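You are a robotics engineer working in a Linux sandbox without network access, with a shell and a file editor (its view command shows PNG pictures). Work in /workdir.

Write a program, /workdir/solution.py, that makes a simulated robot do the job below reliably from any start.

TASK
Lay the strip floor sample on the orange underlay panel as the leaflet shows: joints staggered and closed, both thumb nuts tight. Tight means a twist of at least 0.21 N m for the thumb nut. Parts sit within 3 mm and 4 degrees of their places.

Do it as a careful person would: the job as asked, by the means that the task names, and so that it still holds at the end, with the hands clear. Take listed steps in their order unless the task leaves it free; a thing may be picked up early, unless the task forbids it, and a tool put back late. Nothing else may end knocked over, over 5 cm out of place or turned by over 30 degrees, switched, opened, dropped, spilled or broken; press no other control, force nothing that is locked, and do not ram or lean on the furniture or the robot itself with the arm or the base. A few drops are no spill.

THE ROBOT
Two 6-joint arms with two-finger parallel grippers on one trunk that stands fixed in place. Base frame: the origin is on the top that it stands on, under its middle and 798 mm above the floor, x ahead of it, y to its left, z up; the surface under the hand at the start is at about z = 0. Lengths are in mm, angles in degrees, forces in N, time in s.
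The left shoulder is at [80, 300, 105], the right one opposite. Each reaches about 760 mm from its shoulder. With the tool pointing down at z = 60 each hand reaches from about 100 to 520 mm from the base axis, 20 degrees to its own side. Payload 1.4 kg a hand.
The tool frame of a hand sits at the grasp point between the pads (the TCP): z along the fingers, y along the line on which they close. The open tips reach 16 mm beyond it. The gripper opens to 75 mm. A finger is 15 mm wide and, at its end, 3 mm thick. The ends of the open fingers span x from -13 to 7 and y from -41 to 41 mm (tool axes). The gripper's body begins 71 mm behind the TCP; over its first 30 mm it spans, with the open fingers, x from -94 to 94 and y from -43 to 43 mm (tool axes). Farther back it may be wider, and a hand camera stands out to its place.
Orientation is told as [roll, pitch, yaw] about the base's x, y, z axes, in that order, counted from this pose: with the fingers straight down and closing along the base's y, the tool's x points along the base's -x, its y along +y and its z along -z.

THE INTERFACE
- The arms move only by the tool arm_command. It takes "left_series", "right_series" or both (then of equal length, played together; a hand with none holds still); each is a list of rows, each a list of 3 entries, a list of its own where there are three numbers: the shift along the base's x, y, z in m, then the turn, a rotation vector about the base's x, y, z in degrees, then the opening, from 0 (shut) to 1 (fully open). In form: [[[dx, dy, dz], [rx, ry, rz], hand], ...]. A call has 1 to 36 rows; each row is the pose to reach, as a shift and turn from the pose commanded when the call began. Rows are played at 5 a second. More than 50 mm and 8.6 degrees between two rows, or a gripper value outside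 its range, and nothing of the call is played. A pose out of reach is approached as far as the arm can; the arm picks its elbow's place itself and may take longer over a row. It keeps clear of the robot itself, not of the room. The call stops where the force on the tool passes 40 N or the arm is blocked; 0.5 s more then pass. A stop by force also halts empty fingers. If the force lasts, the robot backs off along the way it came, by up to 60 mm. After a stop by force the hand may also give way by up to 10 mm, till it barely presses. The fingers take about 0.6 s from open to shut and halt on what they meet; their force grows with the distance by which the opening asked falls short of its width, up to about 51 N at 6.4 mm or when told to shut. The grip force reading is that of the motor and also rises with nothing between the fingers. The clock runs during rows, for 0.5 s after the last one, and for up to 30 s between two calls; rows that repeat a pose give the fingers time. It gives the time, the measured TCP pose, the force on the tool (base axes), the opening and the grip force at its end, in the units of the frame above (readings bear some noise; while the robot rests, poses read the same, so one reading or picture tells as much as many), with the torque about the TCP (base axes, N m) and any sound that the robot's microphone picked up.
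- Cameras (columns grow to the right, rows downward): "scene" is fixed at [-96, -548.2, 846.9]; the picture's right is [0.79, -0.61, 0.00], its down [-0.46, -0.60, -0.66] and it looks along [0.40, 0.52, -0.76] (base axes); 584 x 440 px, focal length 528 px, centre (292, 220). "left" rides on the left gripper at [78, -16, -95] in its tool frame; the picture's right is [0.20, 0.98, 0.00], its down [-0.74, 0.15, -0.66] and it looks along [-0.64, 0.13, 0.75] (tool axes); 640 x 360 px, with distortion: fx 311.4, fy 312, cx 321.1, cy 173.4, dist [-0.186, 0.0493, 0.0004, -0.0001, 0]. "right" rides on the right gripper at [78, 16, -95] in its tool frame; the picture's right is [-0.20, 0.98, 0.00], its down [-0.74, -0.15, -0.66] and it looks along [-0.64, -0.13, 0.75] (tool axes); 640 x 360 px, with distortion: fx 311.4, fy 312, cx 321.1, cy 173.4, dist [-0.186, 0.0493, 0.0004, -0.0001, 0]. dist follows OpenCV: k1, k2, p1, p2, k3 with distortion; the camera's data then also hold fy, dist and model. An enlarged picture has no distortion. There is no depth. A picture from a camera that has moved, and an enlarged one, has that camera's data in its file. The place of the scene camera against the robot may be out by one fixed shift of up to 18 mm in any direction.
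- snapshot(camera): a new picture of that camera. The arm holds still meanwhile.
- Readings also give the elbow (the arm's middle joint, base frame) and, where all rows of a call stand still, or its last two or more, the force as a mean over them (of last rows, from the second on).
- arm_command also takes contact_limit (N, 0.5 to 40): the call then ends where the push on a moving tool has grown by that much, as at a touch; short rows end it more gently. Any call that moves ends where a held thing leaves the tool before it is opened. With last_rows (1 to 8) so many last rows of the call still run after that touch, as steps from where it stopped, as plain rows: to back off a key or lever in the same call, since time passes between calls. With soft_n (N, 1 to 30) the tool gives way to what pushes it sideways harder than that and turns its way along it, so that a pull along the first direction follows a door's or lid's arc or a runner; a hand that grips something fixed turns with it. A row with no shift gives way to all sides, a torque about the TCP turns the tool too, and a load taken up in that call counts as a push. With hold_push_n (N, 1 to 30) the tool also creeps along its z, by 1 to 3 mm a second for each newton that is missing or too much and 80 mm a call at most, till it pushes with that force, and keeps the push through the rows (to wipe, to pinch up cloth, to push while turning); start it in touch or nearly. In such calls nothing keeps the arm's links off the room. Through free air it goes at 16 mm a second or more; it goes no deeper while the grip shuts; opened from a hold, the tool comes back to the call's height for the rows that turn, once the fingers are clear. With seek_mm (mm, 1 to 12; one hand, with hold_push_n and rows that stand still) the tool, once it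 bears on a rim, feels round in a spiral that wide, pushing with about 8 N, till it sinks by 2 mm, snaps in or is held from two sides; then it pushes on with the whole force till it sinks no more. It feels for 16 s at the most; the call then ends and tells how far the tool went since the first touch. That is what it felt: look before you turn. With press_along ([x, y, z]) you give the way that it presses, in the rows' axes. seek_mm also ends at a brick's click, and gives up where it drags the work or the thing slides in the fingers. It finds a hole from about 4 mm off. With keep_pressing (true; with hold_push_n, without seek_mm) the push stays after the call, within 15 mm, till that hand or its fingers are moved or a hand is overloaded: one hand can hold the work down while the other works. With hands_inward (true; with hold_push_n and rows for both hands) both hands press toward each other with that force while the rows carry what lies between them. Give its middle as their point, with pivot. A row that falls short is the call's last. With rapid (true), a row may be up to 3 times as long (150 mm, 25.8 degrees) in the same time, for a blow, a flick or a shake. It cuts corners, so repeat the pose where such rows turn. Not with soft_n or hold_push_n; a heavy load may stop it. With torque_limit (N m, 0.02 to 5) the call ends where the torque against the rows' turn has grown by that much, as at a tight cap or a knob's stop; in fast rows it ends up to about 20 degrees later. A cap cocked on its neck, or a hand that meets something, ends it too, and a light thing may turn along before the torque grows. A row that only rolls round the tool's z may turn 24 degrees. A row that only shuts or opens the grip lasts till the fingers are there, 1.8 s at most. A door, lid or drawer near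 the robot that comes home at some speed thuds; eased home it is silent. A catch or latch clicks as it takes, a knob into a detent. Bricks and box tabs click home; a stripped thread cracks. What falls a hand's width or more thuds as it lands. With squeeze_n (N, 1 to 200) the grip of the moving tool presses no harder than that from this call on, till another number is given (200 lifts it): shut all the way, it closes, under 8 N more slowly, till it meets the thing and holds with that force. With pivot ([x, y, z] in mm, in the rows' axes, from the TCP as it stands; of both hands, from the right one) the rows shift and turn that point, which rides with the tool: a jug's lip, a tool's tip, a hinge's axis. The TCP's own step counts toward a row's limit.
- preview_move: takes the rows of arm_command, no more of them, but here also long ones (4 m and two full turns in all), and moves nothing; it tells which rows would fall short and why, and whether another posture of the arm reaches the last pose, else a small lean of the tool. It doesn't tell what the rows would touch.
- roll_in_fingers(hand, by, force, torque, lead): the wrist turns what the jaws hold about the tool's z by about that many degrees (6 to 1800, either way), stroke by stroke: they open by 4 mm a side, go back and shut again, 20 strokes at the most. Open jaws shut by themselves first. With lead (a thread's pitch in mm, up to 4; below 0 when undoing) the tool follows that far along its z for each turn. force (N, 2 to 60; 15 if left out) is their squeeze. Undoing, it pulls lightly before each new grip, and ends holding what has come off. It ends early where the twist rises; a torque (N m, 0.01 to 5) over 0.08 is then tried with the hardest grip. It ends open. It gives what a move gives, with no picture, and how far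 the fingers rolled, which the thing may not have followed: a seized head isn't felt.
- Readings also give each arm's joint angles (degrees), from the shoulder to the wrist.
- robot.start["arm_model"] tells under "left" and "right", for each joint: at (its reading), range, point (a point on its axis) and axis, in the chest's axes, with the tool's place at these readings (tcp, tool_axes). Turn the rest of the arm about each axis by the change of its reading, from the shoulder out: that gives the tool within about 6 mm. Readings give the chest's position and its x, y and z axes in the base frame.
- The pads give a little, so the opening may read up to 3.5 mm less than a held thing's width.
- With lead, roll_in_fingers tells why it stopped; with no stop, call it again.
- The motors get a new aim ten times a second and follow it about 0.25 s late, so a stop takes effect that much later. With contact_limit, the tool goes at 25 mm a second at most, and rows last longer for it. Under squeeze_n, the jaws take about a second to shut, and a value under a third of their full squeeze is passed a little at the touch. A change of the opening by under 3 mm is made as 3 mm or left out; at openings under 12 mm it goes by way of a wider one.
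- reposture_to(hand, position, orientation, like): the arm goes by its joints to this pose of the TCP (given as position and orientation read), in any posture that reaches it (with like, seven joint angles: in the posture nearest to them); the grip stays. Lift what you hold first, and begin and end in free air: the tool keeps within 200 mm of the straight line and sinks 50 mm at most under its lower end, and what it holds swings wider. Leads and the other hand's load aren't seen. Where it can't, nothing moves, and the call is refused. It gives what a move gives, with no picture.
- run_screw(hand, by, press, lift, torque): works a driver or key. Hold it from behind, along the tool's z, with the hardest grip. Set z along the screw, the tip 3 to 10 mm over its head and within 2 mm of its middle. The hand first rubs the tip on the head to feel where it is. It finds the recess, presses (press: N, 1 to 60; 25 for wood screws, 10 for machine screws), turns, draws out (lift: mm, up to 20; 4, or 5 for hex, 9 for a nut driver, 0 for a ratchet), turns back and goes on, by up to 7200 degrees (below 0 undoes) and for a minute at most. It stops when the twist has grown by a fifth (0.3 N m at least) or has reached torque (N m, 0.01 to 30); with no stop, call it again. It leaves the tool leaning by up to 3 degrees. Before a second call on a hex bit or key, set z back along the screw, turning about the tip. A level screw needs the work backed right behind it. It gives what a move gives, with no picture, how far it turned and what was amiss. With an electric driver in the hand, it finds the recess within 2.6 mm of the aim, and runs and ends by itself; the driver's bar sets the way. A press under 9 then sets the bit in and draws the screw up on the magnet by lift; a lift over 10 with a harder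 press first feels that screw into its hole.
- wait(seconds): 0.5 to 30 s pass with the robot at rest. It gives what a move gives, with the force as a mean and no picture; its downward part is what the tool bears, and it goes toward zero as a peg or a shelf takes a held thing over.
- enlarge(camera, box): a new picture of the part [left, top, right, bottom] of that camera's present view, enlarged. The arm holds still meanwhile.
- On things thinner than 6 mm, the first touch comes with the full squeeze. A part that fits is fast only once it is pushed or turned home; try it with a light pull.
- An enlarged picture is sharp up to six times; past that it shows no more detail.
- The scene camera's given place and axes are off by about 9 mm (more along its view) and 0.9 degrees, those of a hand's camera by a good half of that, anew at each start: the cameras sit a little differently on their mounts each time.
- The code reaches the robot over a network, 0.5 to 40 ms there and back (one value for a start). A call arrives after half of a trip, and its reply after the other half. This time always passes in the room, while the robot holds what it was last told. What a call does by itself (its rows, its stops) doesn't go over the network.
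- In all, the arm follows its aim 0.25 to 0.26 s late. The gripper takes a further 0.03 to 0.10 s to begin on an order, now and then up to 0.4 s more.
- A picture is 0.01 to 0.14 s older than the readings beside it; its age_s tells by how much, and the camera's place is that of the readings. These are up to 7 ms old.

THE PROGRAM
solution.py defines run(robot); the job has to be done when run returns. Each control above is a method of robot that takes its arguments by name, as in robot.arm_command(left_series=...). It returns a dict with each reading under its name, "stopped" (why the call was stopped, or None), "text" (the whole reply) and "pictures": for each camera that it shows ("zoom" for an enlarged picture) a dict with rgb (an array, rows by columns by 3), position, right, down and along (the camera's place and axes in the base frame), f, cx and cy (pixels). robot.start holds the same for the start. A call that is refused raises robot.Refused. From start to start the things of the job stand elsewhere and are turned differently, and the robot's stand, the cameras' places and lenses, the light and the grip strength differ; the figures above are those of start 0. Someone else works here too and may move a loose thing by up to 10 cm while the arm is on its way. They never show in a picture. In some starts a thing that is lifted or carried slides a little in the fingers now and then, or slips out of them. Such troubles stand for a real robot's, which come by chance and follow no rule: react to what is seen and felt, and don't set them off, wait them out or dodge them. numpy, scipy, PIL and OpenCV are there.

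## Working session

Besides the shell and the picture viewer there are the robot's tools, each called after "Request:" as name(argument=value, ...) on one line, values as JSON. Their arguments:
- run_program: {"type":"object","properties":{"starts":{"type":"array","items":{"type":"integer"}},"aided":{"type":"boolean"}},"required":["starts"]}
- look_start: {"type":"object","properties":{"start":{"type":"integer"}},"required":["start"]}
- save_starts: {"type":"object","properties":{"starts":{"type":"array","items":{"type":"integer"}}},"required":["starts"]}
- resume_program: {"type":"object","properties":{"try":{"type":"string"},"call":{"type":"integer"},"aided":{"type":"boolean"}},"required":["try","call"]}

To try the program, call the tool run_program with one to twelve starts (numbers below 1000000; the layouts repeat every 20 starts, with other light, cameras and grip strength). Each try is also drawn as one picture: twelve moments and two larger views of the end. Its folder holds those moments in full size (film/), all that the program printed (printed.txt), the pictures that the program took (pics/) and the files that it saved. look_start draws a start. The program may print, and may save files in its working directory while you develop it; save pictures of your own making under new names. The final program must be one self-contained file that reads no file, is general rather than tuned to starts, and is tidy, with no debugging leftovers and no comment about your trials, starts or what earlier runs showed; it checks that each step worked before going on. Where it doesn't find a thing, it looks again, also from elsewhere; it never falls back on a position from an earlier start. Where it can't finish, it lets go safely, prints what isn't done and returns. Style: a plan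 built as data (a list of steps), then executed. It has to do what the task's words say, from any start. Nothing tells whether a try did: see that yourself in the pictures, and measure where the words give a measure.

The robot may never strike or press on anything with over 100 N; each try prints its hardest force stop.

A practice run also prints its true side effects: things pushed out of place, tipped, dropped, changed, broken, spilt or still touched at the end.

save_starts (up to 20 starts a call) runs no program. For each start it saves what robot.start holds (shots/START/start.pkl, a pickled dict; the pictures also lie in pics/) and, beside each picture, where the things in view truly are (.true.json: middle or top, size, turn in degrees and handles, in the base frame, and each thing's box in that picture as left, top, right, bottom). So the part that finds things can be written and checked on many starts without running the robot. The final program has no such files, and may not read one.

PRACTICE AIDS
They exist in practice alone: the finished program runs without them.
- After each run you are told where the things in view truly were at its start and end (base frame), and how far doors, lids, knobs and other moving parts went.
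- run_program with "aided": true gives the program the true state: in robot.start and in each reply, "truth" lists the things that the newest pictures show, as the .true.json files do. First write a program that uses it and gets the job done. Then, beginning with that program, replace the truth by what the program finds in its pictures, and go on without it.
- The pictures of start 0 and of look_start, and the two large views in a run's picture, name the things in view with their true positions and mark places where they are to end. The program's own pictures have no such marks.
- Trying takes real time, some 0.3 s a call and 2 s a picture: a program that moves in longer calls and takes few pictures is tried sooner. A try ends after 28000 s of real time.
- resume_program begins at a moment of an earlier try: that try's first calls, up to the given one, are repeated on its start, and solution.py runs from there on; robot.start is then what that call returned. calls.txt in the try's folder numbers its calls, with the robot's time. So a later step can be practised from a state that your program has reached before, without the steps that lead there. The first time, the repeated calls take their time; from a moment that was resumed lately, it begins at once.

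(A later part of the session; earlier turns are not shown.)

```bash
cd /workdir; cat src/s3*.py src/s4*.py
```

```text
# ---------------------------------------------------------------- pictures and edge fitting

FEATURES = np.array([[1 / 3, 0.8, -0.8], [1 / 3, 0.0, 1.6], [1 / 3, -0.8, -0.8]], np.float32)


class View:
    """A picture with its camera's pose and the part of it that the fingers cover."""

    def __init__(self, picture, pose):
        self.rgb = np.ascontiguousarray(picture["rgb"], np.uint8)
        self.focal = np.array([picture["f"], picture.get("fy") or picture["f"]], float)
        self.middle = np.array([picture["cx"], picture["cy"]], float) - 0.5
        self.bend = np.array(picture.get("dist", np.zeros(5)), float)
        self.size = np.array(self.rgb.shape[1::-1])
        self.pose = pose
        self.covered = np.zeros(self.rgb.shape[:2], np.uint8)

    @property
    def eye(self):
        return self.pose[:3, 3]

    def lens(self, local):
        """The pixels of points that are given in the camera's frame."""
        flat_ = np.clip(local[..., :2] / np.maximum(local[..., 2:], 1), -1.7, 1.7)
        r2 = (flat_ ** 2).sum(-1, keepdims=True)
        k1, k2, p1, p2, k3 = self.bend
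        skew = 2 * flat_[..., :1] * flat_[..., 1:] * (p1, p2) + (r2 + 2 * flat_ ** 2) * (p2, p1)
        return (flat_ * (1 + r2 * (k1 + r2 * (k2 + r2 * k3))) + skew) * self.focal + self.middle

    def pixels(self, points):
        return self.lens(apply(inv(self.pose), points))

    def cover(self, hulls, margin):
        """Marks what convex bodies, given in the camera's frame, hide."""
        self.covered[:] = 0
        for hull in hulls:
            outline = cv2.convexHull(np.round(self.lens(hull)).astype(np.int32))
            cv2.fillConvexPoly(self.covered, outline, 1)
            cv2.polylines(self.covered, [outline], True, 1, max(1, int(2 * margin * self.focal[0] / 110)))

    def shows(self, pixels, border=3):
        inside = ((pixels > border) & (pixels < self.size - 1 - border)).all(-1)
        at = np.clip(pixels, 0, self.size - 1).astype(int)
        return inside & (self.covered[at[..., 1], at[..., 0]] == 0)

    def colours(self, pixels):
        """The colours at a two-dimensional array of pixels."""
        return cv2.remap(self.rgb, pixels.astype(np.float32), None, cv2.INTER_LINEAR,
                         borderMode=cv2.BORDER_REPLICATE).astype(np.float32)


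def hidden(eye, points, faces):
    """Which points lie behind one of the parallelograms (corner, side, side)."""
    corner, u, v = faces[:, 0], faces[:, 1], faces[:, 2]
    normal = np.cross(u, v)
    area = (normal ** 2).sum(1, keepdims=True)
    rays, offset = points - eye, eye - corner
    share = -(offset * normal).sum(1) / (rays @ normal.T + 1e-9)
    hit = (share > 0) & (share < 1 - 0.6 / norm(rays)[:, None])
    for axis in (np.cross(v, normal) / area, np.cross(normal, u) / area):
        along = (offset * axis).sum(1) + share * (rays @ axis.T)
        hit &= (along > 0) & (along < 1)
    return hit.any(1)


def visible_edges(thing, view, others):
    """The numbers of the thing's edge points that the view shows, and which are on its outline."""
    shape = thing.shape
    facing = (unit(apply(inv(thing.pose), view.eye) - shape.points) * shape.normals).sum(-1)
    outline = (facing[0] > 0) != (facing[1] > 0)
    points = apply(thing.pose, shape.points)
    shown = np.where(shape.outline_only, outline, facing.max(0) > 0.02) & view.shows(view.pixels(points))
    index = np.flatnonzero(shown)
    if len(index):
        ray = thing.centre - view.eye
        faces = [thing.faces]
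        for other in others:
            to_other = other.centre - view.eye
            nearest_on_ray = ray * np.clip(to_other @ ray / (ray @ ray), 0, 1)
            if norm(to_other - nearest_on_ray) < other.shape.radius + shape.radius:
                faces.append(other.faces)
        index = index[~hidden(view.eye, points[index], np.concatenate(faces))]
    return index, outline[index]


class Probe:
    """Short lines across a thing's visible edges, and the edges that the pictures have on them.

    Offsets along a line count in its own unit, a little over a pixel. The rows of slope tell how
    far each edge moves along its line for a twist of the thing in its own frame.
    """

    def __init__(self, thing, views, others):
        self.lines = []
        columns = [(np.zeros((0, 6)), np.zeros(0), np.zeros(0, int), np.zeros(0, int))]
        for number, view in enumerate(views):
            index, outline = visible_edges(thing, view, others)
            local, to_camera = thing.shape.points[index], inv(view.pose) @ thing.pose
            pixels = view.lens(apply(to_camera, local))
            moves = np.stack([view.lens(apply(to_camera, local + axis * 0.01)) - pixels
                              for axis in np.eye(3)], -1) * 100
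            along = (moves @ thing.shape.steps[index][..., None])[..., 0]
            size = np.hypot(1, 0.25 * view.focal[0] / apply(to_camera, local)[:, Z])[:, None]
            across = unit(along)[:, ::-1] * (1, -1)
            pull = (across[:, None] @ moves)[:, 0] / size
            keep = norm(along) > 0.8
            if keep.any():
                self.lines.append((view, pixels[keep], along[keep], (across * size)[keep]))
                columns.append((np.c_[pull, np.cross(local, pull) * RAD][keep], np.where(outline, 1, 0.7)[keep],
                                index[keep], np.full(keep.sum(), number)))
        self.slope, self.weight, self.index, self.view = (np.concatenate(part) for part in zip(*columns))

    def read(self, reach):
        """Finds the peaks of contrast within that reach: their offsets and their strengths, 0 to 1."""
        offsets = np.arange(-reach - 1.5, reach + 1.6, 0.5)[:, None]
        profiles = np.concatenate([
            sum(view.colours((pixels + along * share)[:, None] + across[:, None] * offsets)
                for share in (-0.36, -0.12, 0.12, 0.36))
            for view, pixels, along, across in self.lines]) @ (FEATURES / 4)
        brightness = (profiles[:, 4:, 0] + profiles[:, :-4, 0]) / 2 + 25
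        contrast = norm(profiles[:, 4:] - profiles[:, :-4])
        before, here, after = contrast[:, :-2], contrast[:, 1:-1], contrast[:, 2:]
        nudge = np.clip((before - after) / np.minimum(2 * (before + after - 2 * here), -1e-6), -0.5, 0.5)
        level = (here / brightness[:, 1:-1]) ** 2
        self.reach = reach
        self.offset = offsets[3:-3, 0] + nudge / 2
        self.strength = np.where((here >= before) & (here > after), level / (level + 0.06 ** 2), 0)
        return self

    def match(self, width, moved=0):
        """For each line the best peak near the model's edge: its offset and its worth."""
        worth = self.strength * np.exp(-((self.offset - np.reshape(moved, (-1, 1))) / width) ** 2 / 2)
        best = np.arange(len(worth)), worth.argmax(1)
        return self.offset[best], worth[best]

    def search(self, spread, effort):
        """The twist, likely under that covariance, that lays the most edges on peaks."""
        random = np.random.default_rng(0)
        root = np.linalg.cholesky(spread)
        slope = (self.slope @ root).astype(np.float32)
        count, length = self.strength.shape
        stiffness = slope.T @ slope / count
        best = None
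        for width, trials in ((3, 1500), (2, 600), (1.2, 400), (0.8, 300)):
            trials = int(trials * effort)
            reward = np.zeros((count, length), np.float32)
            for lag in range(-int(width * 4), int(width * 4) + 1):
                reward = np.maximum(reward, np.roll(self.strength, lag, 1) * np.exp(-(lag / 2 / width) ** 2 / 2))
            reward = (reward - reward.mean(1, keepdims=True)) * self.weight[:, None]
            reward[:, [0, -1]] = 0
            for share in (1, 0.7, 0.4):
                if best is None:
                    tried = np.r_[np.zeros((1, 6)), random.standard_normal((2 * trials, 6)) * 0.9]
                else:
                    jump = np.linalg.cholesky(np.linalg.inv(stiffness / (width * share) ** 2 + 4 * np.eye(6)))
                    parents = best[(random.random(trials) ** 2 * len(best)).astype(int)]
                    tried = np.r_[best, parents + random.standard_normal((trials, 6)) @ jump.T]
                at = np.clip((tried.astype(np.float32) @ slope.T + self.reach) * 2 + 0.5, 0, length - 1)
                total = reward.ravel()[at.astype(np.int32) + np.arange(count, dtype=np.int32) * length].sum(1)
                best = tried[np.argsort((tried ** 2).sum(1) - total)[:int(12 * width)]]
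        return root @ best[0]


def fit(thing, views, spread, others=(), effort=1.0):
    """Moves the thing onto the edges in the views, and scores the match from 0 to 1.

    spread holds the standard deviations, or the covariance, of its pose in its own frame. The
    thing also gets what the pictures alone tell of its pose, as an information matrix.
    """
    spread = np.array(spread, float)
    spread = np.diag(spread ** 2) if spread.ndim == 1 else spread
    others = [other for other in others if other is not thing]
    start, prior, wide = thing.pose, np.linalg.inv(spread), spread
    thing.score, thing.seen, thing.information = 0.0, 0, np.zeros((6, 6))
    for stage in ("wide", "narrow", "fine", "final"):
        probe = Probe(thing, views, others)
        if len(probe.slope) < 12:
            return thing
        reach = 3 * np.percentile(np.sqrt((probe.slope @ wide * probe.slope).sum(1)), 80)
        if stage == "wide" or (stage == "narrow" and reach > 4):
            reach = int(np.clip(reach, 5, 45 if stage == "wide" else 9))
            step, wide = probe.read(reach).search(wide, effort), wide * 0.1
        else:
            probe.read(4)
            so_far, step = untwist(inv(start) @ thing.pose), np.zeros(6)
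            for width in (1.4, 1.0, 0.8) if stage != "final" else (0.8, 0.7):
                offset, worth = probe.match(width, probe.slope @ step)
                weight = worth / 0.7 ** 2
                thing.information = probe.slope.T @ (probe.slope * weight[:, None])
                step = np.linalg.solve(thing.information + prior, probe.slope.T @ (weight * offset) - prior @ so_far)
        thing.pose = thing.pose @ twist(step)
    thing.score = np.average(probe.match(0.9, probe.slope @ step)[1], weights=probe.weight)
    thing.seen = len(probe.slope)
    return thing


def level_spread(pose, across, up, tilt, yaw):
    """The covariance, in a thing's own frame, for deviations that are given in the table's axes."""
    axes = np.kron(np.eye(2), pose[:3, :3])
    return axes.T @ np.diag(np.array([across, across, up, tilt, tilt, yaw], float) ** 2) @ axes


def best_views(thing, views, count):
    """The views that show the thing best."""
    def worth(view):
        ray = view.eye - thing.centre
        shown = view.shows(view.pixels(apply(thing.pose, thing.shape.points[::5]))).mean()
        return shown * view.focal[0] * np.sqrt(max(ray[Z], 0) / norm(ray)) / norm(ray)

    ranked = sorted(((worth(view), number) for number, view in enumerate(views)), reverse=True)
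    return [views[number] for value, number in ranked[:count] if value > 0.08]


class Overhead:
    """A part of the table as a raster, on which views are drawn as if seen from straight above."""

    def __init__(self, low, high, cell):
        self.low, self.cell = np.array(low[:2], float), cell
        self.xs, self.ys = np.meshgrid(np.arange(low[0], high[0], cell), np.arange(low[1], high[1], cell))

    def points(self, z):
        return np.stack([self.xs, self.ys, np.full(self.xs.shape, z)], -1)

    def picture(self, view, z):
        """The view's colours on the plane at that height, and where it shows that plane."""
        pixels = view.pixels(self.points(z))
        return view.colours(pixels), view.shows(pixels)

    def layers(self, views, z):
        """For each view the window of the raster that it sees steeply, its colours and their weights."""
        for view in views:
            height = view.eye[Z] - z
            low = np.maximum((view.eye[:2] - 1.2 * height - self.low) / self.cell, 0).astype(int)
            high = np.maximum((view.eye[:2] + 1.2 * height - self.low) / self.cell, 0).astype(int)
            window = np.s_[low[1]:high[1], low[0]:high[0]]
            points = self.points(z)[window]
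            if min(points.shape) >= 3:
                pixels, distance = view.pixels(points), norm(points - view.eye)
                shown = cv2.erode(view.shows(pixels).astype(np.uint8), np.ones((3, 3)))
                yield window, view.colours(pixels), shown * (height / distance) ** 3 * np.minimum(400 / distance, 1.3) ** 2

    def chroma(self, views, z):
        """The shares of red, green and blue on the plane at that height; nan where nothing shows it."""
        total, weights = np.zeros(self.xs.shape + (3,)), np.zeros(self.xs.shape)
        for window, colours, weight in self.layers(views, z):
            total[window] += weight[..., None] * (colours + 5) / (colours.sum(-1, keepdims=True) + 15)
            weights[window] += weight
        return total / np.where(weights > 0.02, weights, np.nan)[..., None]

    def edges(self, views, heights):
        """The edges on which the views agree at one of the heights, as strength times exp(2i angle)."""
        best = np.zeros(self.xs.shape, complex)
        for z in heights:
            total, weights = np.zeros(self.xs.shape, complex), np.full(self.xs.shape, 0.25)
            for window, colours, weight in self.layers(views, z):
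                features = colours @ FEATURES
                slopes = cv2.Sobel(features, -1, 1, 0) + 1j * cv2.Sobel(features, -1, 0, 1)
                tensor = (slopes ** 2).sum(-1) / (4 * features[..., 0] + 100) ** 2
                total[window] += weight * tensor / (np.abs(tensor) + 0.15 ** 2)
                weights[window] += weight
            best = np.where(np.abs(total / weights) > np.abs(best), total / weights, best)
        return best

    def under(self, thing, margin):
        """The cells under a level thing."""
        local = np.abs(apply(inv(thing.pose), self.points(0)) - thing.shape.centre)[..., :2]
        return (local < (thing.shape.high - thing.shape.centre)[:2] + margin).all(-1)

    def stamp(self, size, yaw):
        """For the cells round the middle of a rectangle, how far they lie beyond its ends and its sides."""
        steps = np.arange(-int(np.hypot(*size) / 2 / self.cell) - 2, int(np.hypot(*size) / 2 / self.cell) + 3) * self.cell
        local = apply(spin(Z, -yaw), np.stack([*np.meshgrid(steps, steps), np.zeros((len(steps),) * 2)], -1))
        return np.abs(local[..., X]) - size[0] / 2, np.abs(local[..., Y]) - size[1] / 2

    def mean(self, values, weights):
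        return cv2.filter2D(values.astype(np.float32), -1, (weights / weights.sum()).astype(np.float32),
                            borderType=cv2.BORDER_CONSTANT)

    def filled(self, merit, size, yaw):
        """The mean merit within a rectangle round each cell."""
        return self.mean(merit, np.clip(0.5 - np.maximum(*self.stamp(size, yaw)) / self.cell, 0, 1))

    def outlined(self, edges, size, yaw):
        """How well the edges draw a rectangle round each cell."""
        ends, sides = self.stamp(size, yaw)
        across = (edges * np.exp(-2j * yaw * RAD)).real
        return (0.4 * self.mean(across, np.exp(-(ends / 1.8) ** 2) * (sides < 0))
                - 0.6 * self.mean(across, np.exp(-(sides / 2.2) ** 2) * (ends < 0)))

    def peaks(self, rating, yaws, count=1, apart=25):
        """The best places and yaws by a rating that gives a map for each yaw: rows of merit, x, y, yaw."""
        best, turned = np.full(self.xs.shape, -9.0), np.zeros(self.xs.shape)
        for yaw in yaws:
            merit = rating(yaw)
            turned, best = np.where(merit > best, yaw, turned), np.maximum(best, merit)
        found = []
        for _ in range(count):
            at = np.unravel_index(best.argmax(), best.shape)
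            found.append((best[at], self.xs[at], self.ys[at], turned[at]))
            best[np.hypot(self.xs - self.xs[at], self.ys - self.ys[at]) < apart] = -9
        return found
# ---------------------------------------------------------------- arms

FULL_OPENING = 75.0
LOWEST_JOINTS = np.array([-148, -88, 2, -88, -88, -118.0])
HIGHEST_JOINTS = np.array([148, 118, 175, 88, 88, 118.0])
FINGERS_DOWN = spin(Y, 180)
# Link masses (kg) and their places, from the upper arm outward.
MASSES = [(1.5, (0, 0, 132)), (1.0, (120, 0, 55)), (0.45, (60, 0, 0)), (0.4, (20, 0, 0)), (0.8, (70, 0, -15))]
# What the readings leave out, as usual values and standard deviations: the joints' offsets, the
# camera's mount, the arm's foot, and the give of the joints in degrees per N m.
USUAL_ERRORS = np.array([0] * 12 + [0, 0, 0, 0, -1, 0] + [0, 0, 0, 0.25, 0.45, 0])
ERROR_SPREAD = np.array([2, 1.2, 1.2, 3, 2.5, 3] + [3.5, 3.5, 5.5, 0.35, 0.35, 0.35] + [4, 4, 4, 0.4, 0.5, 0.3]
                        + [0.01, 0.07, 0.1, 0.15, 0.15, 0.2])
# A finger's sections: z, the x of its back edge, and its thickness.
FINGER = np.array([(-71, -60, 14), (-56, -60, 27), (-22, -38, 12), (-2, -24, 5), (9, -13, 3.6), (16, -5, 3)])
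FINGER_FRONT = 7.0


def finger_points(low, high, gap):
    """Points on the faces of the finger on the +y side, with its pad at y = 0."""
    rows = []
    for z in spaced(low, high, gap):
        back, thickness = (np.interp(z, FINGER[:, 0], FINGER[:, column]) for column in (1, 2))
        rows.append(grid(spaced(back, FINGER_FRONT, gap), (0, thickness), [z]))
    return np.concatenate(rows)


def both_fingers(points, opening):
    points = points + (0, opening / 2, 0)
    return np.r_[points, points * (1, -1, 1)]


FINGER_ENDS, FINGER_ROOTS = finger_points(-22, 16, 3.8), finger_points(-71, -28, 11)
GRIPPER_BODY = np.r_[grid(spaced(-94, 94, 13), spaced(-43, 43, 13), [-71]),
                     grid(spaced(-94, 100, 25), (-58, 58), (-101, -125)),
                     grid((-94, 100), spaced(-58, 58, 25), (-101, -125))]


class Arm:
    """One arm: its geometry, the errors of its readings, and the calls that move it."""

    def __init__(self, robot, name):
        self.robot, self.name = robot, name
        self.side = 1 if name == "left" else -1
        self.foot = shift(60, 300 * self.side, 0)
        self.mount = shift(78, -16 * self.side, -95) @ spin(Z, 90 - 11.7 * self.side) @ spin(X, -41.03)
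        self.errors, self.calibrated = USUAL_ERRORS, False
        self.load = None
        self.opening = FULL_OPENING
        self.take_note(robot.start)
        self.aim = None

    def links(self, q):
        """The frames of the six joints and of the tool, as the readings count them."""
        offsets = [self.foot @ shift(z=105), shift(20), shift(z=264) @ spin(Y, -90), shift(245, 0, 60), shift(74),
                   np.eye(4)]
        frames = [np.eye(4)]
        for offset, axis, angle in zip(offsets, (Z, Y, Y, Y, Z, X), np.moveaxis(q, -1, 0)):
            frames.append(frames[-1] @ offset @ spin(axis, angle))
        return frames[1:] + [frames[-1] @ shift(166.3, 0, -44) @ spin(Y, 90)]

    def read_pose(self, q):
        return self.links(q)[-1]

    def read_joints(self, pose):
        """The joint angles for a tool pose as it is read; far beyond the limits if out of reach."""
        wrist = apply(pose, (-44, 0, -166.3)) - apply(self.foot, (0, 0, 105))
        azimuth = np.arctan2(wrist[..., Y], wrist[..., X])
        hand = spin(Z, -azimuth / RAD) @ pose @ spin(Y, -90)
        pitch = np.arctan2(-hand[..., 2, 0], hand[..., 0, 0])
        out = np.hypot(wrist[..., X], wrist[..., Y]) - 20 - 74 * np.cos(pitch)
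        up = wrist[..., Z] + 74 * np.sin(pitch)
        upper, fore, span = 264, np.hypot(245, 60), np.hypot(out, up)
        cosine = (upper ** 2 + span ** 2 - fore ** 2) / (2 * upper * span)
        shoulder = np.arctan2(out, up) - np.arccos(np.clip(cosine, -1, 1))
        forearm = np.arctan2(60, 245) - np.arctan2(up - upper * np.cos(shoulder), out - upper * np.sin(shoulder))
        q = np.stack([azimuth, shoulder, forearm - shoulder + np.pi / 2, pitch - forearm,
                      np.arcsin(np.clip(hand[..., 1, 0], -1, 1)), np.arctan2(-hand[..., 1, 2], hand[..., 1, 1])], -1)
        return np.where(np.abs(cosine)[..., None] > 0.995, 999, q / RAD)

    def weights(self, q):
        """The torques of gravity on the joints, in N m."""
        frames = self.links(q)
        moments = [mass * apply(frame, place) for frame, (mass, place) in zip(frames[1:], MASSES)]
        torques = [np.zeros(np.shape(q)[:-1])]
        for j, axis in enumerate((Y, Y, Y, Z, X)):
            frame = frames[j + 1]
            lever = sum(moments[j:]) - sum(mass for mass, _ in MASSES[j:]) * frame[..., :3, 3]
            torques.append((lever[..., X] * frame[..., Y, axis] - lever[..., Y] * frame[..., X, axis]) * 9.81e-3)
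        return np.stack(torques, -1)

    def tool(self, q, errors=None):
        """Where the tool truly is at these readings."""
        errors = self.errors if errors is None else errors
        true_joints = q + errors[..., :6] + errors[..., 18:] * self.weights(q)
        return self.foot @ twist(errors[..., 12:18]) @ inv(self.foot) @ self.read_pose(true_joints)

    def camera_in_tool(self, errors=None):
        return self.mount @ twist((self.errors if errors is None else errors)[..., 6:12])

    def camera(self, q, errors=None):
        return self.tool(q, errors) @ self.camera_in_tool(errors)

    def joints(self, pose):
        """The readings at which the tool truly has this pose."""
        foot = self.foot @ twist(self.errors[12:18]) @ inv(self.foot)
        q = self.read_joints(inv(foot) @ pose) - self.errors[:6]
        return q - self.errors[18:] * self.weights(q)

    def leeway(self, q):
        """The least distance of a joint from its limit."""
        true = q + self.errors[:6]
        return np.minimum(np.minimum(q, true + 2) - LOWEST_JOINTS, HIGHEST_JOINTS - np.maximum(q, true - 2)).min(-1)

    def bones(self, q):
        """The middles of balls that together hold the arm and its hand."""
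        frames = self.links(q + self.errors[:6])
        spots = [(1, [(0, 0, 60), (0, 0, 160)]), (2, [(0, 0, 0), (80, 0, 50), (160, 0, 60)]), (3, [(0, 0, 0)]),
                 (4, [(0, 0, 0)]), (6, [(-44, 0, -110), (10, 0, -105), (60, 0, -105), (-15, 0, -35)])]
        return np.concatenate([apply(frames[link], places) for link, places in spots], -2)

    def blinds(self):
        """The convex pieces of the hand that its own camera sees, in that camera's frame."""
        pieces = [finger_points(low, high, 100) for low, high in zip(FINGER[:-1, 0], FINGER[1:, 0])]
        hulls = [half for piece in pieces for half in np.split(both_fingers(piece, self.width), 2)]
        hulls += [grid((-70, -5), (y, y + 22), (-56, -101)) for y in np.arange(-66, 66, 22)]
        return [apply(inv(self.camera_in_tool()), hull) for hull in hulls]

    # -- calls

    def take_note(self, reply):
        roll, pitch, yaw = reply[self.name + "_orientation"]
        pose = shift(*reply[self.name + "_position"]) @ spin(Z, yaw) @ spin(Y, pitch) @ spin(X, roll) @ FINGERS_DOWN
        self.q = self.read_joints(pose)
        self.width = reply[self.name + "_width"]
        self.reply = reply

    @property
    def pose(self):
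        return self.tool(self.q)

    def play(self, poses, **options):
        """Sends the tool through poses as they are read, and tells what stopped it, if anything."""
        for first in range(0, len(poses), 36):
            batch = poses[first:first + 36]
            rows = [[(step[:3] / 1000).tolist(), step[3:].tolist(), self.opening / FULL_OPENING]
                    for step in between(self.read_pose(self.aim), batch)]
            self.take_note(self.robot.arm_command(**{self.name + "_series": rows}, **options))
            self.aim = self.read_joints(batch[-1])
            dev.motion(self, batch, options)  #dev
            if self.reply["stopped"]:
                self.aim = self.q
                return self.reply["stopped"]
        return None

    def follow(self, path, speed=220.0, turn_rate=40.0, rest=0, **options):
        """Goes along finely spaced joint angles at a speed in mm/s, then rests for some rows."""
        poses = self.read_pose(np.r_[[self.aim], path])
        steps = between(poses[:-1], poses[1:])
        rows = np.r_[0, np.cumsum(np.maximum(norm(steps[:, :3]) / speed, norm(steps[:, 3:]) / turn_rate)) * 5]
        marks = np.linspace(0, rows[-1], int(rows[-1]) + 2)[1:]
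        joints = np.stack([np.interp(marks, rows, column) for column in np.r_[[self.aim], path].T], -1)
        return self.play(self.read_pose(np.r_[joints, np.tile(joints[-1], (rest, 1))]), **options)

    def anchor(self, q):
        """Goes to joint angles by a call that names the pose outright, so that the aim is known."""
        pose = self.read_pose(q)
        angles = Rotation.from_matrix((pose @ inv(FINGERS_DOWN))[:3, :3]).as_euler("xyz", degrees=True)
        self.take_note(self.robot.reposture_to(hand=self.name, position=pose[:3, 3].tolist(),
                                               orientation=angles.tolist()))
        self.aim = q
```

```bash
cd /workdir; cat src/s5*.py
```

```text
# ---------------------------------------------------------------- the work place

class Ground:
    """The height of whatever stands on the table, in cells of a millimetre."""

    LOW, HIGH = np.array([-150, -850]), np.array([850, 850])
    XS, YS = np.arange(LOW[0], HIGH[0])[:, None], np.arange(LOW[1], HIGH[1])[None]

    def __init__(self, things, bare=False):
        """Unless the ground is bare, what hasn't been looked at is taken to be tall."""
        heights = np.zeros(self.HIGH - self.LOW, np.float32)
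        if not bare:
            self.assume(heights, things)
        for thing in things:
            for box in thing.shape.boxes:
                self.draw(heights, apply(thing.pose, box), thing.pose[:3, :3])
        self.maps = {0: heights}

    def assume(self, heights, things):
        known = {thing.shape: thing for thing in things}
        if BOARD not in known or len(things) < 6:
            heights[:] = 90
        else:
            heights[:] = 55
            for thing in things:
                if thing.shape not in (BOARD, LEAFLET):
                    cv2.circle(heights, self.cell(thing.centre), int(thing.shape.radius + 55), 0, -1)
            outline = apply(known[BOARD].pose, grid((-500, 500), (-260, 330), [0]))
            cv2.fillConvexPoly(heights, cv2.convexHull(np.array([self.cell(p) for p in outline])), 0)
        if LEAFLET not in known:
            foot = known[BOARD].pose[X, 3] + 205 if BOARD in known else 530
            np.maximum(heights, np.clip((self.XS - foot) * 2.3, 0, 280), out=heights, casting="unsafe")
        heights[np.hypot(self.XS, self.YS) < 55] = 1000

    def cell(self, point):
        return tuple(int(v) for v in np.round(point[:2] - self.LOW)[::-1])

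    def draw(self, heights, corners, axes):
        low = np.clip(np.floor(corners[:, :2].min(0)).astype(int) - self.LOW, 0, heights.shape)
        high = np.clip(np.ceil(corners[:, :2].max(0)).astype(int) + 1 - self.LOW, 0, heights.shape)
        patch = heights[low[0]:high[0], low[1]:high[1]]
        if not patch.size:
            return
        inside = np.zeros(patch.shape, np.uint8)
        outline = np.round(corners[:, :2] - self.LOW - low)[:, ::-1].astype(np.int32)
        cv2.fillConvexPoly(inside, cv2.convexHull(outline), 1)
        xs, ys = self.XS[low[0]:high[0]], self.YS[:, low[1]:high[1]]
        top = np.full(patch.shape, corners[:, Z].max())
        for normal in np.r_[axes.T, -axes.T]:
            if normal[Z] > 0.2:
                top = np.minimum(top, ((corners @ normal).max() - normal[X] * xs - normal[Y] * ys) / normal[Z])
        np.maximum(patch, top * inside, out=patch)

    def heights(self, points, margin=0):
        """The height of the tallest thing within the margin of each point."""
        if margin not in self.maps:
            square = round(margin * 0.41)
            grown = cv2.dilate(self.maps[0], np.ones((2 * square + 1,) * 2, np.uint8))
            cross = cv2.getStructuringElement(cv2.MORPH_CROSS, (3, 3))
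            self.maps[margin] = cv2.dilate(grown, cross, iterations=margin - square)
        at = np.clip(points[..., :2] - self.LOW + 0.5, 0, self.HIGH - self.LOW - 1).astype(np.int32)
        return self.maps[margin][at[..., 0], at[..., 1]]

    def room(self, points, margin):
        """The least height of a list of points over everything that lies within the margin."""
        return (points[..., Z] - self.heights(points, margin)).min(-1)


class Cell:
    """The robot and what is known about the table before it."""

    HIGH_POSTURE = np.array([-8, 88, 62.0])
    BALL = np.r_[np.eye(3), -np.eye(3)] * 50

    def __init__(self, robot):
        self.robot = robot
        self.arms = [Arm(robot, "left"), Arm(robot, "right")]
        self.panel = self.board = self.leaflet = None
        self.parts, self.laid = [], []
        self.random = np.random.default_rng(0)
        self.chart = None

    def other(self, arm):
        return self.arms[arm is self.arms[0]]

    def fixtures(self):
        return [thing for thing in (self.panel, self.board, self.leaflet) if thing]

    def things(self):
        return self.fixtures() + self.parts + self.laid

    def ground(self, without=None):
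        """The height map as things stand now."""
        things = [thing for thing in self.things() if thing is not without]
        key = np.round([thing.pose for thing in things], 1).tobytes()
        if self.chart is None or self.chart[0] != key:
            self.chart = key, Ground(things)
        return self.chart[1]

    # -- moving

    def headroom(self, arm, q):
        """How high the arm, its hand and what it holds stay over everything near."""
        points = np.r_[both_fingers(np.r_[FINGER_ENDS[::9], FINGER_ROOTS[::3]], arm.width), GRIPPER_BODY[::2]]
        if arm.load:
            shape = arm.load.shape
            outline = grid(*(spaced(low, high, 20) for low, high in zip(shape.low, shape.high)))
            points = np.r_[points, apply(arm.load.pose, outline)]
        balls = (arm.bones(q)[..., 4:8, None, :] + self.BALL).reshape(np.shape(q)[:-1] + (-1, 3))
        return self.ground().room(np.concatenate([apply(arm.tool(q), points), balls], -2), 18)

    def gap(self, arm, q, other_q=None):
        """How far the arm keeps from the other one."""
        other = self.other(arm)
        theirs = other.bones(other.q if other_q is None else other_q)
        return norm(arm.bones(q)[..., None, :] - theirs[..., None, :, :]).min((-1, -2)) - 125

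    def route(self, arm, start, goal):
        """Joint angles that lead from start to goal over everything, as low as is safe."""
        def raised(q, share):
            if share > 1:
                return np.r_[np.clip(q[0], -40, 40), self.HIGH_POSTURE + (-15, 0, 10), 0, q[5]]
            return np.r_[q[0], q[1:4] + (self.HIGH_POSTURE - q[1:4]) * share, q[4:]]

        for first, second in sorted(itertools.product((0, 0.25, 0.6, 1, 2), repeat=2), key=sum):
            corners = [start, raised(start, first), raised(goal, second), goal]
            path = np.concatenate([np.linspace(a, b, int(np.abs(b - a).max() / 1.5) + 2)[1:]
                                   for a, b in zip(corners, corners[1:])])
            room = self.headroom(arm, np.r_[[start], path])
            away = [np.abs(path - end)[:, :5].max(1) * 0.8 for end in (start, goal)]
            needed = np.minimum(30, np.minimum(room[0] + away[0], room[-1] + away[1])) - 3
            if (room[1:] > needed).all() and self.gap(arm, path).min() > min(0, self.gap(arm, start) - 1):
                return path
        return None

    def travel(self, arm, goal, rest=1):
        """Takes the arm through free air to these joint angles, with the other arm out of its way."""
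        path = self.route(arm, arm.aim, goal)
        if path is None and not self.parked(self.other(arm)):
            self.park(self.other(arm))
            path = self.route(arm, arm.aim, goal)
        if path is None:
            raise Trouble("no free way for the %s arm" % arm.name)
        stopped = arm.follow(path, rest=rest)
        if stopped or norm(between(arm.read_pose(goal), arm.read_pose(arm.q))[:3]) > 30:
            raise Trouble("the %s arm didn't get through: %s" % (arm.name, stopped))

    def parking(self, arm):
        return np.r_[55 * arm.side, self.HIGH_POSTURE, 0, 0]

    def parked(self, arm):
        return np.abs(arm.q - self.parking(arm))[:4].max() < 5

    def park(self, arm):
        goal = np.r_[self.parking(arm)[:5], arm.q[5]]
        path = self.route(arm, arm.aim, goal)
        if path is None or arm.follow(path):
            raise Trouble("the %s arm can't get out of the way" % arm.name)

    # -- looking

    def look(self, arm):
        """A picture from the hand's camera."""
        view = View(self.robot.snapshot(camera=arm.name)["pictures"][arm.name], arm.camera(arm.q))
        view.arm, view.q = arm, arm.q
        view.cover(arm.blinds(), 2 if arm.calibrated else 6)
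        return view

    def postures(self, arm, count):
        """Random safe postures in which the camera looks down on the table."""
        low, high = (-70, -30, 50, 35, -65, -112), (70, 45, 125, 84, 65, 112)
        q = self.random.uniform(low, high, (count, 6))
        camera = arm.camera(q)
        q = q[(camera[:, Z, Z] < -0.6) & (camera[:, Z, 3] > 200) & (camera[:, X, 3] > 130) & (arm.leeway(q) > 3)]
        room = np.concatenate([self.headroom(arm, some) for some in np.array_split(q, 8)])
        return q[(room > 45) & (self.gap(arm, q, self.parking(self.other(arm))) > 30)]

    def prospect(self, arm, q, points):
        """Which points the camera would show from each posture, and how far away they would be."""
        view = View(self.robot.start["pictures"][arm.name], np.eye(4))
        view.cover(arm.blinds(), 3)
        local = apply(inv(arm.camera(q)), points)
        return view.shows(view.lens(local), 12), norm(local)

    def tour(self, arm, postures):
        """Gives a picture from each of the postures that can be got to, the nearest first."""
        pending = list(postures)
        while pending:
            q = pending.pop(int(np.argmin([np.abs(q - arm.q).max() for q in pending])))
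            if self.route(arm, arm.aim, q) is not None:
                self.travel(arm, q, rest=2)
                yield self.look(arm)

    def scan(self, arm, spots, count):
        """Takes that many pictures, chosen so that each spot is seen steeply and more than once."""
        pool = self.postures(arm, 16000)
        shown, distance = self.prospect(arm, pool, spots)
        height = arm.camera(pool)[:, Z, 3:]
        worth = shown * np.minimum(1, 330 / distance) * (height / distance) ** 2
        total, chosen = np.zeros(len(spots)), []
        for _ in range(count):
            best = int(np.argmax(np.sqrt(total + worth + 0.05).sum(1)))
            total, worth[best] = total + worth[best], 0
            chosen.append(pool[best])
        return list(self.tour(arm, chosen))


def spot_panel(view):
    """The panel as one picture shows it, found by its orange underlay, or None."""
    overhead = Overhead((120, -480), (680, 480), 5)
    colours, shown = overhead.picture(view, BOARD_TOP + UNDERLAY)
    red, green, blue = np.moveaxis(colours, -1, 0)
    orange = np.where(shown, red - green, 0)
    if shown.sum() < 1500:
        return None
    level = 0.72 * np.percentile(orange[shown], 96)
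    merit = np.where(shown, np.clip((orange - level) / 15, -1, 1), 0)
    (mean, x, y, yaw), = overhead.peaks(lambda yaw: overhead.filled(merit, (240, 236), yaw), range(0, 90, 4))
    if mean < 0.3:
        return None
    tries = []
    for quarter in range(4):
        panel = Thing(PANEL, flat(x, y, BOARD_TOP, yaw + 90 * quarter) @ shift(y=11))
        for spread in ((10, 10, 12, 3, 3, 2.5), (3, 3, 5, 1.5, 1.5, 0.7)):
            fit(panel, [view], spread)
        tries.append(panel)
    tries.sort(key=lambda panel: -panel.score)
    dev.say('spot', round(mean, 2), x, y, yaw, [(round(p.score, 2), p.seen) for p in tries])  #dev
    return tries[0] if tries[0].score > max(0.55, tries[1].score + 0.06) else None


Sighting = collections.namedtuple("Sighting", "view pose weight score")


class Calibration:
    """Finds the errors of both arms' readings, and the panel's pose, from pictures of the panel."""

    COUNT = len(ERROR_SPREAD)
    SPREAD = np.r_[ERROR_SPREAD, ERROR_SPREAD, 200, 200, 100]
    USUAL = np.r_[USUAL_ERRORS, USUAL_ERRORS, 0, 0, 0]
    UNMODELLED = np.diag(np.array([0.6, 0.6, 0.5, 0.15, 0.15, 0.1]) ** 2)

    def __init__(self, cell):
        self.cell, self.sightings = cell, []
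        self.state, self.covariance = self.USUAL, np.diag(self.SPREAD ** 2)
        self.first_pose = None

    def panel_pose(self, state):
        return self.first_pose @ flat(state[..., -3], state[..., -2], 0, state[..., -1])

    def expected(self, arm, q, state):
        """The panel's pose in the camera's frame."""
        first = self.COUNT * self.cell.arms.index(arm)
        return inv(arm.camera(q, state[..., first:first + self.COUNT])) @ self.panel_pose(state)

    def slopes(self, arm, q):
        """How the panel, as seen from each posture, would move in its own frame with the unknowns."""
        nudged = self.expected(arm, q[..., None, :], self.state + np.eye(len(self.state)) * 0.01)
        return np.swapaxes(untwist(inv(self.expected(arm, q, self.state))[..., None, :, :] @ nudged), -1, -2) * 100

    def add(self, view, panel):
        if self.first_pose is None:
            self.first_pose = levelled(panel.pose, BOARD_TOP)
        noise = 2 * np.linalg.inv(panel.information + np.eye(6) * 1e-3) + self.UNMODELLED
        new = Sighting(view, inv(view.pose) @ panel.pose, np.linalg.cholesky(np.linalg.inv(noise)).T, panel.score)
        self.sightings = [sighting for sighting in self.sightings if sighting.view is not view] + [new]
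        self.solve()

    def misses(self, state):
        rows = []
        for arm in self.cell.arms:
            own = [(entry.view.q, entry.pose, entry.weight) for entry in self.sightings if entry.view.arm is arm]
            if own:
                q, seen, weight = (np.array(column) for column in zip(*own))
                miss = untwist(inv(self.expected(arm, q, state[..., None, :])) @ seen)
                rows.append((weight @ miss[..., None])[..., 0])
        return np.concatenate(rows, -2)

    def solve(self):
        """Least squares in which a picture counts the less, the worse it agrees with the rest."""
        for number in range(5):
            miss = self.misses(self.state + np.r_[[0 * self.state], np.eye(len(self.state)) * 0.01])
            trust = 1 / np.sqrt(1 + (miss[0] ** 2).sum(-1, keepdims=True) / 25) if number > 1 else 1
            miss = (miss * trust).reshape(len(miss), -1)
            slope = (miss[1:] - miss[0]).T * 100
            self.covariance = np.linalg.inv(slope.T @ slope + np.diag(self.SPREAD ** -2.0))
            self.state = self.state - self.covariance @ (slope.T @ miss[0] + (self.state - self.USUAL) / self.SPREAD ** 2)
        for number, arm in enumerate(self.cell.arms):
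            arm.errors = self.state[number * self.COUNT:(number + 1) * self.COUNT]
        self.cell.panel = Thing(PANEL, self.panel_pose(self.state))

    def knows(self, arm):
        return sum(sighting.view.arm is arm for sighting in self.sightings)

    def learn(self, view):
        """Looks for the panel where it should be in the view, and learns from where it is."""
        view.pose = view.arm.camera(view.q)
        slope = self.slopes(view.arm, view.q)
        spread = 1.5 * slope @ self.covariance @ slope.T + 4 * self.UNMODELLED
        panel = fit(Thing(PANEL, self.cell.panel.pose), [view], spread, effort=1.5)
        if panel.seen > 110 and panel.score > 0.4:
            fit(panel, [view], (3, 3, 4, 0.9, 0.9, 0.6))
        dev.say('learn', view.arm.name, round(panel.score, 2), panel.seen, untwist(inv(self.cell.panel.pose) @ panel.pose))  #dev
        if panel.seen > 110 and panel.score > 0.62:
            self.add(view, panel)

    def weed(self):
        """Forgets the pictures that disagree with the rest."""
        self.sightings.sort(key=lambda sighting: self.cell.arms.index(sighting.view.arm))
        misses = (self.misses(self.state) ** 2).sum(-1)
        if misses.max() > 40 and len(misses) > 1:
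            del self.sightings[int(misses.argmax())]
            self.solve()
            self.weed()

    def start(self, views):
        """Finds the panel in some of one arm's views, beginning with the view that most others bear out."""
        for view in views:
            view.pose = view.arm.camera(view.q)
        found = [(spot_panel(view), view, view.pose) for view in views]
        found = sorted((entry for entry in found if entry[0]), key=lambda entry: -entry[0].score)
        if self.sightings:
            found = [entry for entry in found if abs(untwist(inv(self.cell.panel.pose) @ entry[0].pose)[5]) < 25]
        before, outcomes = (self.sightings, self.state, self.first_pose), []
        for panel, first, pose in found[:3]:
            self.sightings, self.state, self.first_pose = before
            first.pose = pose
            self.add(first, panel)
            for view in sorted(views, key=lambda view: norm(view.q - first.q))[1:]:
                self.learn(view)
            self.weed()
            merit = sum(sighting.score - 0.6 for sighting in self.sightings)
            outcomes.append((merit, self.sightings, self.state, self.first_pose))
        if outcomes:
            _, self.sightings, self.state, self.first_pose = max(outcomes, key=lambda outcome: outcome[0])
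            self.solve()
        return bool(outcomes)

    def refine(self, arm, count):
        """Takes pictures of the panel from the postures that tell most, and returns them."""
        cell, views = self.cell, []
        pool = cell.postures(arm, 16000)
        rim = grid((-125, 0, 125), (-125, 0, 120), [UNDERLAY])
        shown, distance = cell.prospect(arm, pool, apply(cell.panel.pose, rim))
        pool = pool[(shown.sum(1) >= 6) & (distance[:, 4] < 430)][:250]
        slopes, covariance, chosen = self.slopes(arm, pool), self.covariance, []
        for _ in range(min(count, len(pool))):
            totals = slopes @ covariance @ np.swapaxes(slopes, 1, 2) + 2 * self.UNMODELLED
            best = int(np.argmax(np.linalg.slogdet(totals)[1]))
            gain = covariance @ slopes[best].T
            covariance = covariance - gain @ np.linalg.solve(totals[best], gain.T)
            chosen.append(pool[best])
        for view in cell.tour(arm, chosen):
            self.learn(view)
            self.weed()
            views.append(view)
        return views


def calibrate(cell):
    """Finds the panel and calibrates both arms on it; returns the pictures taken on the way."""
    for arm in cell.arms:
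        arm.aim = arm.q
        arm.follow(np.linspace(arm.q, np.r_[arm.q[0], cell.HIGH_POSTURE, arm.q[4:]], 20))
        arm.anchor(cell.parking(arm))
    calibration, views = Calibration(cell), []
    for arm in cell.arms:
        spots = grid(spaced(130, 680, 50), spaced(-150, 620, 50) * arm.side, [15])
        own = cell.scan(arm, spots, 6)
        views += own
        for _ in range(3):
            if calibration.start(own):
                break
            own = cell.scan(arm, grid(spaced(200, 560, 40), spaced(-300, 300, 40), [15]), 3)
            views += own
        else:
            raise Trouble("the %s camera doesn't find the panel" % arm.name)
        for count in (6, 3, 3):
            if count == 6 or calibration.knows(arm) < 7:
                views += calibration.refine(arm, count)
        if calibration.knows(arm) < 5:
            raise Trouble("the %s arm could not be calibrated" % arm.name)
        arm.calibrated = True
        cell.park(arm)
    for view in views:
        view.cover(view.arm.blinds(), 2)
        calibration.learn(view)
    calibration.weed()
    for view in views:
        view.pose = view.arm.camera(view.q)
    dev.say('misses', (calibration.misses(calibration.state) ** 2).sum(-1), calibration.state)  #dev
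    return views
```

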